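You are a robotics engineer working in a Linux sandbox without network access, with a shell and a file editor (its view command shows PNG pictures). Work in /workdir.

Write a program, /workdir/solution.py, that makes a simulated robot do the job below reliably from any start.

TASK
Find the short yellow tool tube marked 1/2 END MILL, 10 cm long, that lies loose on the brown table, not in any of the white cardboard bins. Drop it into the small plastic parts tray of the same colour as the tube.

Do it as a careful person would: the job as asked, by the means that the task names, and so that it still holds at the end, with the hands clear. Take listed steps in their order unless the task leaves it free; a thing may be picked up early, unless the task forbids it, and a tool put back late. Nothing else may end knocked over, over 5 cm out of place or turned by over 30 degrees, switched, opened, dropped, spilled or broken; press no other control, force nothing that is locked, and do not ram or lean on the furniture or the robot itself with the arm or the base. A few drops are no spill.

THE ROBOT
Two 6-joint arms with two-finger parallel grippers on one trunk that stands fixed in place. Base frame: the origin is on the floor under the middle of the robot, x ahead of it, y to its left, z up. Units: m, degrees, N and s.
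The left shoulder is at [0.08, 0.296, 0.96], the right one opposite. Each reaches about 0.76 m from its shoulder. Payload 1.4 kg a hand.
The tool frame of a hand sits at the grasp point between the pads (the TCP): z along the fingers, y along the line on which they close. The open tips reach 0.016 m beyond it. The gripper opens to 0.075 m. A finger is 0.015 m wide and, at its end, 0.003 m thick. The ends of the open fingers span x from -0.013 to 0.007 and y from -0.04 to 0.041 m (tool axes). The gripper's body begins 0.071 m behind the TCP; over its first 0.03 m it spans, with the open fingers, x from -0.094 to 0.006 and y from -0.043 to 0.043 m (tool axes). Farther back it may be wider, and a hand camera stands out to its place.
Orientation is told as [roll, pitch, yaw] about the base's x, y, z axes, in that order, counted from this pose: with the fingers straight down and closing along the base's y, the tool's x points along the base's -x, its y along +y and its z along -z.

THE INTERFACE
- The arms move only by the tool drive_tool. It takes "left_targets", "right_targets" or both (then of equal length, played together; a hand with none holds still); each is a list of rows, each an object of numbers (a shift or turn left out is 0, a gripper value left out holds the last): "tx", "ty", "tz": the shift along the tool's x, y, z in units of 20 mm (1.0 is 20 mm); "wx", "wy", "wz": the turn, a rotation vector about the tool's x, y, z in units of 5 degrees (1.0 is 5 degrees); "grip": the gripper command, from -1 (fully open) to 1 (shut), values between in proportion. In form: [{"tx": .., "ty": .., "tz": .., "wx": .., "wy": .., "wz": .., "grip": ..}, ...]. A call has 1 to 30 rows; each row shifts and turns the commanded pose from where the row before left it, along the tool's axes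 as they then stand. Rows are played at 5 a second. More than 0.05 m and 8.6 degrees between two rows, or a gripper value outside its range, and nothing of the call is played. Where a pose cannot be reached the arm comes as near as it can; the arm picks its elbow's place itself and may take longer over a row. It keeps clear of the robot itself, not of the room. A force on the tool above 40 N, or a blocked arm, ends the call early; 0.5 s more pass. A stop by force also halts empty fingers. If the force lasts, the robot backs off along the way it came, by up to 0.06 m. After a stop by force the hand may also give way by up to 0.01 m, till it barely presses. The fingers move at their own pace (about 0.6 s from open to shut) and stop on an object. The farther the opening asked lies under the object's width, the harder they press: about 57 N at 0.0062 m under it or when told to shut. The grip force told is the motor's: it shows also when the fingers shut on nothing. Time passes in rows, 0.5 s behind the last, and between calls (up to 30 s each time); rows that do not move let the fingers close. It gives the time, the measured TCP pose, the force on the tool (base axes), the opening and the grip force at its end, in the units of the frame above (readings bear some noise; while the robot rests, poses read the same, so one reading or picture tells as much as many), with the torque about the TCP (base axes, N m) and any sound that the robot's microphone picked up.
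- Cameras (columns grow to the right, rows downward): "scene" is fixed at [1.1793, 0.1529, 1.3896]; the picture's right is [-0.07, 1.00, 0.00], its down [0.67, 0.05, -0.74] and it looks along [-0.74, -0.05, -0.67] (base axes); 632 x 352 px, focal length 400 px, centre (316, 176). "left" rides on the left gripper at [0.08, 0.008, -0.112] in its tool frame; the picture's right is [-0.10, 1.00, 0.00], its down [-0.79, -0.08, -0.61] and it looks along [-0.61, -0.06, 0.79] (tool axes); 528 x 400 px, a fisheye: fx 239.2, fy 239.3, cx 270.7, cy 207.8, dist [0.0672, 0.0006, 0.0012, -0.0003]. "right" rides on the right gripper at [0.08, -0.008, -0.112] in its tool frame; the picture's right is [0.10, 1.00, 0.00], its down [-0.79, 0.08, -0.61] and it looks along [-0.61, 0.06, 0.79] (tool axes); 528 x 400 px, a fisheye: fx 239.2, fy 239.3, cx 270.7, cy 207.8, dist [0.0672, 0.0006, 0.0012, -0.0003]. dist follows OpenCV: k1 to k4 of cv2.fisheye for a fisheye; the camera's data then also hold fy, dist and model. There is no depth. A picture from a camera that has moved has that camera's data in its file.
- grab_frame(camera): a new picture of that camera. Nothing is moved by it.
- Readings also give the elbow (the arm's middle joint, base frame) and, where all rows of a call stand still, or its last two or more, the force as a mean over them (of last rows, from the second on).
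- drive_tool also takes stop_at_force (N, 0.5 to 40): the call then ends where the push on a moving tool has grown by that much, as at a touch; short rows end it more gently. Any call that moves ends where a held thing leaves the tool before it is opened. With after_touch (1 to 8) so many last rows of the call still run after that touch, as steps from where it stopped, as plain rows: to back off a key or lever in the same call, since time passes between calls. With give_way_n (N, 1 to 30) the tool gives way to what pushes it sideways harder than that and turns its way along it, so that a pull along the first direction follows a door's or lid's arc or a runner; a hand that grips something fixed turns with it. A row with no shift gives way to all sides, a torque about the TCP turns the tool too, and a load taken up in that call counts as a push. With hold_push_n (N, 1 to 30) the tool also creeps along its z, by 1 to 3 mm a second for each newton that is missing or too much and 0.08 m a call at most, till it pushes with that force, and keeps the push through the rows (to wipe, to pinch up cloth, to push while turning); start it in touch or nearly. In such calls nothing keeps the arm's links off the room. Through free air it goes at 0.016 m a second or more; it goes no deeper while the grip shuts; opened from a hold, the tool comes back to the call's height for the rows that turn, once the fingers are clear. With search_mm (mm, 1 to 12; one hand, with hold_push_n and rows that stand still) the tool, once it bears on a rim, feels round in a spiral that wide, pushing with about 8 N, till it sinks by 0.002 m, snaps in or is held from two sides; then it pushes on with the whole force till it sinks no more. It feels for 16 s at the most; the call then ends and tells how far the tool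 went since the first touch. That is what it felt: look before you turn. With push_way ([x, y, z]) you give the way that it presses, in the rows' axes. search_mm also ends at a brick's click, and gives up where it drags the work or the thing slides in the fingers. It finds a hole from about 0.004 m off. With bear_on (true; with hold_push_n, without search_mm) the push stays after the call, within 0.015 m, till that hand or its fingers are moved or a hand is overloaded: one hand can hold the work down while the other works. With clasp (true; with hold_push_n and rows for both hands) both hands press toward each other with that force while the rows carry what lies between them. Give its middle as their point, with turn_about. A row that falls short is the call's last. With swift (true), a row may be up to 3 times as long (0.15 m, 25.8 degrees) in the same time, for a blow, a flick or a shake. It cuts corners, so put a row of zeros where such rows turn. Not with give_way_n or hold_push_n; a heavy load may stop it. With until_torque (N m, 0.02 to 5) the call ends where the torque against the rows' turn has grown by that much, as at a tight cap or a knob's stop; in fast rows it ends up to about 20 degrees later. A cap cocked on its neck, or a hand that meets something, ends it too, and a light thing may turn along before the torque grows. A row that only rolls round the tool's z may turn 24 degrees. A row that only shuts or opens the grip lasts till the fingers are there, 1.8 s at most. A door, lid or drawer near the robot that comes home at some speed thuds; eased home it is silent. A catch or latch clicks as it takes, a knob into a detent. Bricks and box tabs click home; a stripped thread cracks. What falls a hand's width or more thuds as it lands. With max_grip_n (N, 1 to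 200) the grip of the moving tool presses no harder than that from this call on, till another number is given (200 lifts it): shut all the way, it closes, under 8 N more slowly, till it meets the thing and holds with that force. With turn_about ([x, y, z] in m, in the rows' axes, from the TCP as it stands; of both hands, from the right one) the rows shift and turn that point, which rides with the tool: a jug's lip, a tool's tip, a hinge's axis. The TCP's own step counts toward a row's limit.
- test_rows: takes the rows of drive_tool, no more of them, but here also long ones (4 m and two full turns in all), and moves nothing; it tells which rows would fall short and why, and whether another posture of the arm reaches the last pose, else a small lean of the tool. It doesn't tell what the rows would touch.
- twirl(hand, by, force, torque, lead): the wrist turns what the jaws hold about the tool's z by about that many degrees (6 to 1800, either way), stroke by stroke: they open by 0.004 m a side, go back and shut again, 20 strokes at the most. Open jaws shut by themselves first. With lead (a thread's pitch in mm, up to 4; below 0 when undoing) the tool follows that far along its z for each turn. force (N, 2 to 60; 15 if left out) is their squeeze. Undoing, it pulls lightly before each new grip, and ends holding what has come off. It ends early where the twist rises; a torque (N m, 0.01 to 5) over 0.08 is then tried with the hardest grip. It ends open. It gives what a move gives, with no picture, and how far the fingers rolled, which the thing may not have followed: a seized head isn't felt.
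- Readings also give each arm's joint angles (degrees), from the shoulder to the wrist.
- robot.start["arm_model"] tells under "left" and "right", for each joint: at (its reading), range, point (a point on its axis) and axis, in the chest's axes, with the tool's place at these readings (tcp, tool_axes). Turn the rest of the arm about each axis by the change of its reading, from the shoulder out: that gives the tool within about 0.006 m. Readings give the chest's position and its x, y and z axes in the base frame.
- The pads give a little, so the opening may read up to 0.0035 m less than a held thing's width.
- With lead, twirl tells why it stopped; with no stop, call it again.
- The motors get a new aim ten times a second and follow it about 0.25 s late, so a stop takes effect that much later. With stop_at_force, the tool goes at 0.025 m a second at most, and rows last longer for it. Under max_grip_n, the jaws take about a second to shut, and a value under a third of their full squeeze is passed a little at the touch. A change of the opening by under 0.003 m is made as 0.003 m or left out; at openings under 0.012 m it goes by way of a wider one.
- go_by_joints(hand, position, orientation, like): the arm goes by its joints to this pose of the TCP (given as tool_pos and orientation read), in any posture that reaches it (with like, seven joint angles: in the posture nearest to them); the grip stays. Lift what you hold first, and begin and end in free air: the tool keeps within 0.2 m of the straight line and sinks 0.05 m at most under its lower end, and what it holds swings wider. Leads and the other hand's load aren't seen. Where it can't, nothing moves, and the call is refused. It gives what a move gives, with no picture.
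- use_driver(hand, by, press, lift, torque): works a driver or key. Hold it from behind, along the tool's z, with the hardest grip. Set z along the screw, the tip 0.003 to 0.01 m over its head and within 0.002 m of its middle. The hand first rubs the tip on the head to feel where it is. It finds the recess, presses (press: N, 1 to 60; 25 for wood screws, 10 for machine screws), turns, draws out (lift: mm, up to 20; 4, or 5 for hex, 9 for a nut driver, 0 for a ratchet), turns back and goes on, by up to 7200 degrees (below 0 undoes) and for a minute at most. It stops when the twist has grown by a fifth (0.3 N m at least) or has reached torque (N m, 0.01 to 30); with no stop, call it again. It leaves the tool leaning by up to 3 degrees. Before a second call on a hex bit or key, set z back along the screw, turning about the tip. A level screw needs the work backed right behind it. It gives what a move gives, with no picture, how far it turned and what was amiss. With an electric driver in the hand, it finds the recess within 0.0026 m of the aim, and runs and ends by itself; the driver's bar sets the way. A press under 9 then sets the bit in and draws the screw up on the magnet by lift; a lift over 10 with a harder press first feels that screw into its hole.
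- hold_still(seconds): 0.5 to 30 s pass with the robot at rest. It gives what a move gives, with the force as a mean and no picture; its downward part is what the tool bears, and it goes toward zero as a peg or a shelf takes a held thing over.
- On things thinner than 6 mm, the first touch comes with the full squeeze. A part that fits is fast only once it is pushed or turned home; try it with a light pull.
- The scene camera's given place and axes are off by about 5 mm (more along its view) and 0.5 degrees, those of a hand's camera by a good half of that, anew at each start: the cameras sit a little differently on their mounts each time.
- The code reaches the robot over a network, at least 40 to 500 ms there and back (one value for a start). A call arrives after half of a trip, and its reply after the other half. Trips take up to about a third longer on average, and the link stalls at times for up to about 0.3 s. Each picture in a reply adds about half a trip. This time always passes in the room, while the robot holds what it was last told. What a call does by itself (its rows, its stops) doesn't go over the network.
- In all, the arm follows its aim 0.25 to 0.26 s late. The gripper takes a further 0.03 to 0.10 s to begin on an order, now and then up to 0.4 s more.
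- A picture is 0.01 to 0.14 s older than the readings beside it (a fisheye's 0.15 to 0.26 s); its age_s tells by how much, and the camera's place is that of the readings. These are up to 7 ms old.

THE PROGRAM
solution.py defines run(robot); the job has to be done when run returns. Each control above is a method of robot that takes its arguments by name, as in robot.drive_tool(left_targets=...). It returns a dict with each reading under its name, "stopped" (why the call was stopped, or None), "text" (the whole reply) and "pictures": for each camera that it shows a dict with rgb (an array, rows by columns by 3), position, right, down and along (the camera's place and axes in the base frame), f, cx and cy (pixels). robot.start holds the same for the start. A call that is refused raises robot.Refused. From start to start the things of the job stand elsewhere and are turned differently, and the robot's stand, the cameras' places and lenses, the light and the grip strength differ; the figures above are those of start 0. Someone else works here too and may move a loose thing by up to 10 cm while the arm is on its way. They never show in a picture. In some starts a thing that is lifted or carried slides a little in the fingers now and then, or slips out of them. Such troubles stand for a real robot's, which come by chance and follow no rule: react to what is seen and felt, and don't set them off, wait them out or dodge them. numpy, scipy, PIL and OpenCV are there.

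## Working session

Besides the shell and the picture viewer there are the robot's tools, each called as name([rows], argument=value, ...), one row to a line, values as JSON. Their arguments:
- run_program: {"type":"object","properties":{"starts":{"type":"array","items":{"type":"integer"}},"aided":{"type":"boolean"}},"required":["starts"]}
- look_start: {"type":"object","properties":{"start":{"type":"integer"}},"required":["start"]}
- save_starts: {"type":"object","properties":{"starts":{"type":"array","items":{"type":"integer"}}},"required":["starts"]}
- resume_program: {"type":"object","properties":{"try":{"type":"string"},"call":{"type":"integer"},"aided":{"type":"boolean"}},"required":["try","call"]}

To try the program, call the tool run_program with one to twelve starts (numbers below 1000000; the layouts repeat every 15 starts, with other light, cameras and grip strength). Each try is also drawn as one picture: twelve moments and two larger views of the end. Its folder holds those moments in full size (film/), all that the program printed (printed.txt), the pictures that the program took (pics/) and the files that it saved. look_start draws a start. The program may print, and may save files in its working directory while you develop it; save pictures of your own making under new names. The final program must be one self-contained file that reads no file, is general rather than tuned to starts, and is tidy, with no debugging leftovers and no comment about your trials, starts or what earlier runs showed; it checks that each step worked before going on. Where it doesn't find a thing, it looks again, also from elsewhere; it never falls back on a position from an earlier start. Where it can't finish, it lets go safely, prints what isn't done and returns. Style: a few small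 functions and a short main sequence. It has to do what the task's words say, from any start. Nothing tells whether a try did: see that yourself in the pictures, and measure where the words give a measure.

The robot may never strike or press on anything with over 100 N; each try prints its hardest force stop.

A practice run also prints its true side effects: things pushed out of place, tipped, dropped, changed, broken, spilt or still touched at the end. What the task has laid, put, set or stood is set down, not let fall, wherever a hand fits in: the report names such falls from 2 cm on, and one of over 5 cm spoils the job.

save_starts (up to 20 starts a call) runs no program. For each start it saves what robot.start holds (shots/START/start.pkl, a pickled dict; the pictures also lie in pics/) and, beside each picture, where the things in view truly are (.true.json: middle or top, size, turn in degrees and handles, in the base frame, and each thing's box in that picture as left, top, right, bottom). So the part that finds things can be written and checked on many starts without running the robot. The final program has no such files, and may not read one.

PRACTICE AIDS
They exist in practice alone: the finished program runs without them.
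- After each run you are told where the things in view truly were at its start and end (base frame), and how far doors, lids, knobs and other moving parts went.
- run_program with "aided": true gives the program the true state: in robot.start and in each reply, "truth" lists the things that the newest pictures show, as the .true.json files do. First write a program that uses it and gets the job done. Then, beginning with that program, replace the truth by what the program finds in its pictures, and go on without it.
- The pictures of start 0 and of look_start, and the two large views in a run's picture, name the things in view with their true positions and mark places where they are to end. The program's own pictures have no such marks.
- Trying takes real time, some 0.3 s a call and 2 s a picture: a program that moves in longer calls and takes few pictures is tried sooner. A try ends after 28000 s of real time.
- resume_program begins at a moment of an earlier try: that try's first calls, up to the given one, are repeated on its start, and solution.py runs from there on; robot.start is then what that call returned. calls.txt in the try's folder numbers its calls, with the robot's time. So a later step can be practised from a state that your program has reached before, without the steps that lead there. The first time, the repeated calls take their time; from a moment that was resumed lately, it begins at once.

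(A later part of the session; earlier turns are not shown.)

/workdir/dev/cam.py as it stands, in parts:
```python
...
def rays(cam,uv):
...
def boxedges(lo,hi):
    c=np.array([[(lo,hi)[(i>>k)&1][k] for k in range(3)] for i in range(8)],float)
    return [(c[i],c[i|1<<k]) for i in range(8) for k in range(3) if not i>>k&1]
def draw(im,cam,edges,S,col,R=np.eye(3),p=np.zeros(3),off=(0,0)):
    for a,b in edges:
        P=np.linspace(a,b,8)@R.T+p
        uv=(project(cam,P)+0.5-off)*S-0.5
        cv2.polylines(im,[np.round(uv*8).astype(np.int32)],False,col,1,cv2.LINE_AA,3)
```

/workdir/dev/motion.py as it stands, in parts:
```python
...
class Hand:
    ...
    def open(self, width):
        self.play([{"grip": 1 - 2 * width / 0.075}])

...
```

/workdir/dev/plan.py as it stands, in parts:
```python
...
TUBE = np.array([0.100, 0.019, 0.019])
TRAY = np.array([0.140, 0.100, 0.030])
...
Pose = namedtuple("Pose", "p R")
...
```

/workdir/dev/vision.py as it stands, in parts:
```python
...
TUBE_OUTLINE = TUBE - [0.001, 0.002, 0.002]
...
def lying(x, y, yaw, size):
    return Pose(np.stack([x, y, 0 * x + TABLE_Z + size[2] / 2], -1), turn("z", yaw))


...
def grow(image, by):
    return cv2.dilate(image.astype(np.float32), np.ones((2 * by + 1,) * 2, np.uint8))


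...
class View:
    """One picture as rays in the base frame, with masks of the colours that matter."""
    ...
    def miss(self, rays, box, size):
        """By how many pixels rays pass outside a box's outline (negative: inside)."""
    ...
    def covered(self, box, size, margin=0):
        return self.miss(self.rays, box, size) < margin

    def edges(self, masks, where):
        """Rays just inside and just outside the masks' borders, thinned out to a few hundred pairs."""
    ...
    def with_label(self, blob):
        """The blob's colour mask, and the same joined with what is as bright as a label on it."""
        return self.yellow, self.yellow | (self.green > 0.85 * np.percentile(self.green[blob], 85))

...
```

```bash
cd /workdir && cat > dev/logs.py <<'E'
import pickle,glob,numpy as np
RUNS=[f'006_start{i}' for i in (0,1,2,3,9)]+[f'007_start{i}' for i in (4,5,6,7,10,11,12,13,14)]
def load(d): return pickle.load(open(f'/workdir/runs/{d}/log.pkl','rb'))
def truth(e):
    T=e['truth_left']+e.get('truth_scene',[])
    tube=[t for t in T if t['name']=='tool tube' and t['centre'][1]<.23 and t['size'][0]==.1][:1]
    tray=sorted([t for t in T if t['name']=='parts tray'],key=lambda t:t['centre'][0])[:1]
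    return (tube or [None])[0],(tray or [None])[0]
E
cat > /tmp/gt.py <<'E'
import sys;sys.path.insert(0,'dev')
from vision import *
from logs import *
from scipy.optimize import least_squares
np.set_printoptions(precision=1,suppress=True,linewidth=200)
def P(t,size): return lying(np.array(t['centre'][0]),np.array(t['centre'][1]),np.radians(t['yaw']),size)
def hand_mask(view,tool,w):
    o=tool.R.T@(view.origin-tool.p);r=view.rays@tool.R
    t=(0.003-o[0])/np.minimum(r[...,0],-1e-3);y,z=abs(o[1]+t*r[...,1]),o[2]+t*r[...,2]
    return (z<0.021)&((y>w/2-0.007)&(y<w/2+0.008+0.42*(0.016-z))|(z<-0.055)&(y<0.06))
out={}
for d in RUNS:
    L=load(d)
    for e in L:
        tube,tray=truth(e)
        if e['tag'] not in('high','hover','near','lifted','after','over','low'):continue
        v=View(e['left']);tool=Pose(*e['pose'])
        ok=~hand_mask(v,tool,e['width'])&(v.rays@e['left']['along']>np.cos(np.radians(56)))
        items=[]
        free=e['tag'] in('high','hover','near')
        if not free and e['width']>.01 and e['tag']!='after': ok&=~v.covered(Pose(tool.p,tool.R),np.array([.17,.026,.06]))
        a=P(tray,TRAY);near=v.covered(a,TRAY+[.06,.06,.04])&ok
        if free:
            b=P(tube,TUBE);nb=v.covered(b,TUBE+[.05,.05,.04])&ok&~v.covered(a,TRAY+.02)
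            if (nb&v.yellow).sum()>30: items.append((b,TUBE_OUTLINE,v.edges(v.with_label(nb&v.yellow),nb)))
            near&=~v.covered(b,TUBE+.03)
        ed=v.edges([v.yellow],near)
        if len(ed)>50: items.append((a,TRAY,ed))
        def res(x,s):
            E=Rotation.from_rotvec(np.radians(x[3:])).as_matrix();r=[x[:3]/10*.3/s,x[3:]/4*.3/s]
            for box,size,ed in items:
                b=Pose(tool.p+E@(box.p+x[:3]/1000-tool.p),E@box.R)
                r.append((v.miss(ed[:,0],b,size)+v.miss(ed[:,1],b,size))/2/s)
            return np.concatenate(r)
        x=np.zeros(6)
        for s in(10,3,1,.6): x=least_squares(res,x,args=(s,),loss='cauchy').x
        r=res(x,1)[6:]
        out[d,e['tag']]=x
        print(d,'%-6s'%e['tag'],len(items),x,'inl %.2f'%(abs(r)<1).mean() if len(r) else '')
pickle.dump(out,open('/tmp/gt.pkl','wb'))
E
python /tmp/gt.py
```

```text
006_start0 high   2 [-4.1 -5.9 29.  -0.5  1.2 -0.6] inl 0.71
006_start0 hover  2 [-1.1 -4.9 12.9 -2.8 -0.3 -0.5] inl 0.56
006_start0 near   2 [-1.4 -5.8 11.1 -4.  -0.2 -0.6] inl 0.59
006_start0 lifted 0 [0. 0. 0. 0. 0. 0.] 
006_start0 over   1 [-1.7 -6.7 12.9 -1.6 -2.5 -1.2] inl 0.99
006_start0 low    1 [ 3.4 -7.6 17.5 -1.6 -2.3 -2.3] inl 0.66
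006_start0 after  1 [-1.8 -5.  13.9 -1.6 -2.5 -0.9] inl 0.81
006_start1 high   2 [ 6.1 -3.9 -5.6 -3.6 -1.4  3.5] inl 0.74
006_start1 hover  2 [ 8.1 -3.3 -2.6 -3.1 -0.8  3.9] inl 0.69
006_start1 near   2 [ 8.6 -3.7 -1.  -2.9 -0.7  3.8] inl 0.65
006_start1 lifted 1 [ 6.8 -4.6  1.6 -2.6 -0.3  3.8] inl 1.00
006_start1 over   1 [-8.1 -2.8  3.2 -2.   2.6  3.1] inl 0.89
006_start1 low    1 [-6.9 -4.3  3.2 -1.7  3.8  2.8] inl 0.77
006_start1 after  1 [-6.2 -0.1  4.2 -1.8  2.6  3.5] inl 0.74
006_start2 high   2 [ 5.5 -3.5 -4.  -0.5 -0.9 -0.2] inl 0.71
006_start2 hover  2 [ 7.1 -5.5 -1.7 -0.1 -0.6 -0.5] inl 0.69
006_start2 near   2 [ 6.7 -6.3  0.5  0.3 -0.1 -0.4] inl 0.64
006_start2 lifted 1 [ 0.6  7.3 11.7  2.1  2.2 -0.6] inl 0.99
006_start2 over   1 [ 4.1 -6.   5.1 -0.1  0.2  0. ] inl 0.97
006_start2 low    1 [ 5.4 -4.2  4.6 -0.   0.3  0. ] inl 0.87
006_start2 after  1 [ 30.6 -19.6  47.7  19.1  19.7 -16.7] inl 0.29
006_start3 high   2 [-7.1 -8.3 15.7  0.6 -4.8  0.1] inl 0.64
006_start3 hover  2 [ -3.9 -10.7   9.5  -0.7  -4.3   0. ] inl 0.49
006_start3 near   2 [ -4.1 -10.4  10.3  -0.6  -4.    0.2] inl 0.52
006_start3 lifted 0 [0. 0. 0. 0. 0. 0.] 
006_start3 over   1 [-10.1 -15.5  22.4  -1.2  -5.3   1.8] inl 1.00
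006_start3 low    1 [-5.7 -9.4 21.9 -2.3 -5.4  1.5] inl 0.95
006_start3 after  1 [ -5.2 -48.4  87.   39.5   0.2  -2.5] inl 0.45
006_start9 high   2 [17.2 14.5  5.7 -5.2 10.5 -2. ] inl 0.76
006_start9 hover  2 [ 0.2  2.1 -0.8 -1.2  4.8 -2.1] inl 0.78
006_start9 near   2 [-0.5  2.1 -1.7 -1.5  4.6 -2.2] inl 0.73
006_start9 lifted 1 [ 0.3  1.6 -0.5 -1.2  4.9 -2.3] inl 1.00
006_start9 over   1 [-0.4  0.8 -3.   0.9  1.3 -2.9] inl 0.87
006_start9 low    1 [ 1.  -0.4 -4.3  1.1  1.4 -2.7] inl 0.87
006_start9 after  1 [ 1.1  4.4 -1.9  1.1  1.4 -2.5] inl 0.84
007_start4 high   2 [ 0.3 -4.   4.4  1.7 -2.  -2.7] inl 0.69
007_start4 hover  2 [-0.9 -4.9  3.1  1.4 -2.  -2.7] inl 0.66
007_start4 near   2 [-0.8 -5.1  3.7  1.2 -1.4 -3.1] inl 0.69
007_start4 lifted 1 [-0.8 -7.1  2.4  1.1 -2.3 -3.3] inl 0.96
007_start4 over   1 [ 1.9 -8.5  7.3 -0.7 -2.1 -3.2] inl 0.74
007_start4 low    1 [ -0.2 -10.5   7.   -0.6  -3.3  -3. ] inl 0.61
007_start4 after  1 [ 3.4 -5.2  8.4 -0.5 -3.  -2.7] inl 0.62
007_start5 high   1 [-10.8  18.   33.1 -14.6   6.2  -2.6] inl 0.75
007_start5 hover  1 [-6.6 -1.6 12.2 -6.5  8.6 -2.5] inl 0.69
007_start5 near   1 [-9.3 -8.5 14.3 10.2 -0.2 -4.6] inl 0.54
007_start5 lifted 0 [0. 0. 0. 0. 0. 0.] 
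007_start5 over   1 [-1.   7.2 -2.9  1.1  2.5 -3.6] inl 1.00
007_start5 low    1 [ 7.9  1.4 -3.6  1.5  0.3 -3.3] inl 0.99
007_start5 after  1 [ 7.8  4.9 -1.4  2.  -0.3 -3.2] inl 0.97
007_start6 high   2 [-5.4  3.9 -0.8  0.2  2.4  0.9] inl 0.69
007_start6 hover  2 [ 3.2  0.3 -3.   1.   3.1  0.2] inl 0.68
007_start6 near   2 [ 1.5 -0.5 -2.6  1.5  2.5  0.8] inl 0.60
007_start6 lifted 1 [1.4 7.3 5.9 2.2 2.3 0.9] inl 1.00
007_start6 over   1 [ 5.8  3.1 -3.5  1.6  3.   0.9] inl 0.99
007_start6 low    1 [ 7.5  4.6 -4.3  1.1  2.4  0.8] inl 0.96
007_start6 after  1 [ 6.4  5.6 -2.3  0.9  3.1  0.8] inl 0.96
007_start7 high   2 [-2.4 -7.   5.2  0.3 -2.3 -3.9] inl 0.67
007_start7 hover  2 [ -3.2 -11.4   5.9   1.9  -3.1  -3.7] inl 0.70
007_start7 near   2 [ -2.7 -10.7   5.7   1.1  -3.   -3.8] inl 0.64
007_start7 lifted 1 [ -5.3 -10.5   6.3   1.4  -4.2  -3.6] inl 1.00
007_start7 over   1 [ -8.3 -12.9   9.1   0.3  -6.7  -3.2] inl 0.77
007_start7 low    1 [  5.4 -11.    5.6   2.6   4.4  -3.6] inl 0.32
007_start7 after  1 [ -3.9 -11.7  11.9   0.1  -3.1  -3.4] inl 0.57
007_start10 high   2 [ 1.3  2.7  2.   1.  -0.5 -1.9] inl 0.74
007_start10 hover  2 [ 4.   2.8  2.5  0.9  0.2 -2.2] inl 0.65
007_start10 near   2 [ 6.1  3.4  0.6  0.9  0.3 -2.6] inl 0.65
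007_start10 lifted 1 [ 1.9 -3.   0.2  0.7 -0.7 -1.5] inl 1.00
007_start10 over   1 [ 1.9 -5.2  6.   0.6 -1.7 -1.9] inl 1.00
007_start10 low    1 [ 1.5 -5.9  6.1  0.6 -2.  -1.8] inl 0.92
007_start10 after  1 [ 2.9 -1.3  7.   0.7 -1.9 -1.3] inl 0.91
007_start11 high   2 [ 5.7 -6.7  9.   0.1 -4.   0. ] inl 0.72
007_start11 hover  2 [ 4.  -4.8 12.5  1.  -4.2  0.8] inl 0.94
007_start11 near   2 [ 7.1 -5.9  7.9  0.  -4.1  0.2] inl 0.91
007_start11 lifted 1 [-108.8   66.8  101.2   26.    25.1    1.7] inl 0.74
007_start11 over   1 [  1.6 -18.   12.4  -1.3  -3.9  -0.1] inl 0.87
007_start11 low    1 [  2.6 -20.   14.   -1.2  -4.2   0.1] inl 0.98
007_start11 after  1 [  3.5 -15.1  15.7  -1.4  -4.1   0.1] inl 0.91
007_start12 high   2 [-2.  -3.1 10.1  3.  -0.1 -3. ] inl 0.73
007_start12 hover  2 [-0.7  0.4  6.   1.9 -0.2 -2.8] inl 0.85
007_start12 near   2 [-1.7 -0.4  7.3  2.1 -0.2 -2.7] inl 0.85
007_start12 lifted 1 [-42.4  21.6  31.8   2.5   9.2   7.3] inl 0.25
007_start12 over   1 [-24.3  13.3   0.8  -6.7 -11.6   9.2] inl 0.43
007_start12 low    1 [-3.5  5.5  9.8  2.5 -1.6 -6.1] inl 0.51
007_start12 after  1 [-50.4  26.6  -2.5 -10.8 -20.9  12.1] inl 0.47
007_start13 high   2 [23.   9.5  4.1 -5.2  7.5  2.9] inl 0.85
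007_start13 hover  2 [ 4.   2.9 -0.7 -2.6  0.9  3.2] inl 0.74
007_start13 near   2 [ 3.9  2.6  1.  -3.5  3.   2.9] inl 0.70
007_start13 lifted 1 [-0.  -0.  -1.9 -1.8 -0.9  3. ] inl 1.00
007_start13 over   1 [-1.7 -2.3  2.1 -3.2  1.2  2.5] inl 0.95
007_start13 low    1 [-1.6 -4.2  1.5 -3.   0.8  2.7] inl 0.80
007_start13 after  1 [ 1.2 -1.3  5.7 -2.4  1.7  2.8] inl 0.82
007_start14 high   2 [-1.7 -1.8  0.9  1.2 -2.1  1.5] inl 0.73
007_start14 hover  2 [ 2.6  5.1 -0.3 -0.7 -0.8  1.3] inl 0.75
007_start14 near   2 [ 2.5  0.2  4.6  2.5 -1.   2. ] inl 0.68
007_start14 lifted 1 [-19.4  -4.1   2.6   0.2  -4.    2.3] inl 1.00
007_start14 over   1 [ 3.5 -3.1  4.8 -2.6  0.3  1.1] inl 0.96
007_start14 low    1 [ 5.5 -2.   4.5 -2.2  0.5  1.2] inl 0.93
007_start14 after  1 [ 3.2 -0.6  6.  -2.7  0.1  1.1] inl 0.97
```

```bash
cd /workdir && cat > /tmp/ov.py <<'E'
import sys;sys.path.insert(0,'dev')
from vision import *
from logs import *
import cam
gt=pickle.load(open('/tmp/gt.pkl','rb'))
def P(t,size): return lying(np.array(t['centre'][0]),np.array(t['centre'][1]),np.radians(t['yaw']),size)
def hand_mask(view,tool,w):
    o=tool.R.T@(view.origin-tool.p);r=view.rays@tool.R
    t=(0.003-o[0])/np.minimum(r[...,0],-1e-3);y,z=abs(o[1]+t*r[...,1]),o[2]+t*r[...,2]
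    return (z<0.021)&((y>w/2-0.007)&(y<w/2+0.008+0.42*(0.016-z))|(z<-0.055)&(y<0.06))
ims=[]
for a in sys.argv[1:]:
    d,tag=a.split(':');e=[e for e in load(d) if e['tag']==tag][0];x=gt[d,tag];tool=Pose(*e['pose'])
    v=View(e['left']);im=np.clip(255*(e['left']['rgb']/255)**.7,0,255).astype(np.uint8)
    ok=~hand_mask(v,tool,e['width'])&(v.rays@e['left']['along']>np.cos(np.radians(56)))
    im[(grow(ok,1)>0)&~ok]=(0,255,0)
    im[(grow(v.yellow,1)>0)&~v.yellow]=(255,0,255)
    E=Rotation.from_rotvec(np.radians(x[3:])).as_matrix()
    for t,size in zip(truth(e),(TUBE,TRAY)):
        box=P(t,size)
        cam.draw(im,e['left'],cam.boxedges(-size/2,size/2),1,(0,255,255),E@box.R,tool.p+E@(box.p+x[:3]/1000-tool.p))
    ims.append(im)
while len(ims)%3: ims.append(0*im)
cv2.imwrite('/tmp/m0.png',np.vstack([np.hstack(ims[i:i+3]) for i in range(0,len(ims),3)])[...,::-1])
E
python /tmp/ov.py 006_start9:high 007_start13:high 007_start5:near 006_start0:high 007_start7:low 006_start3:after
```

```text
(no output)
```

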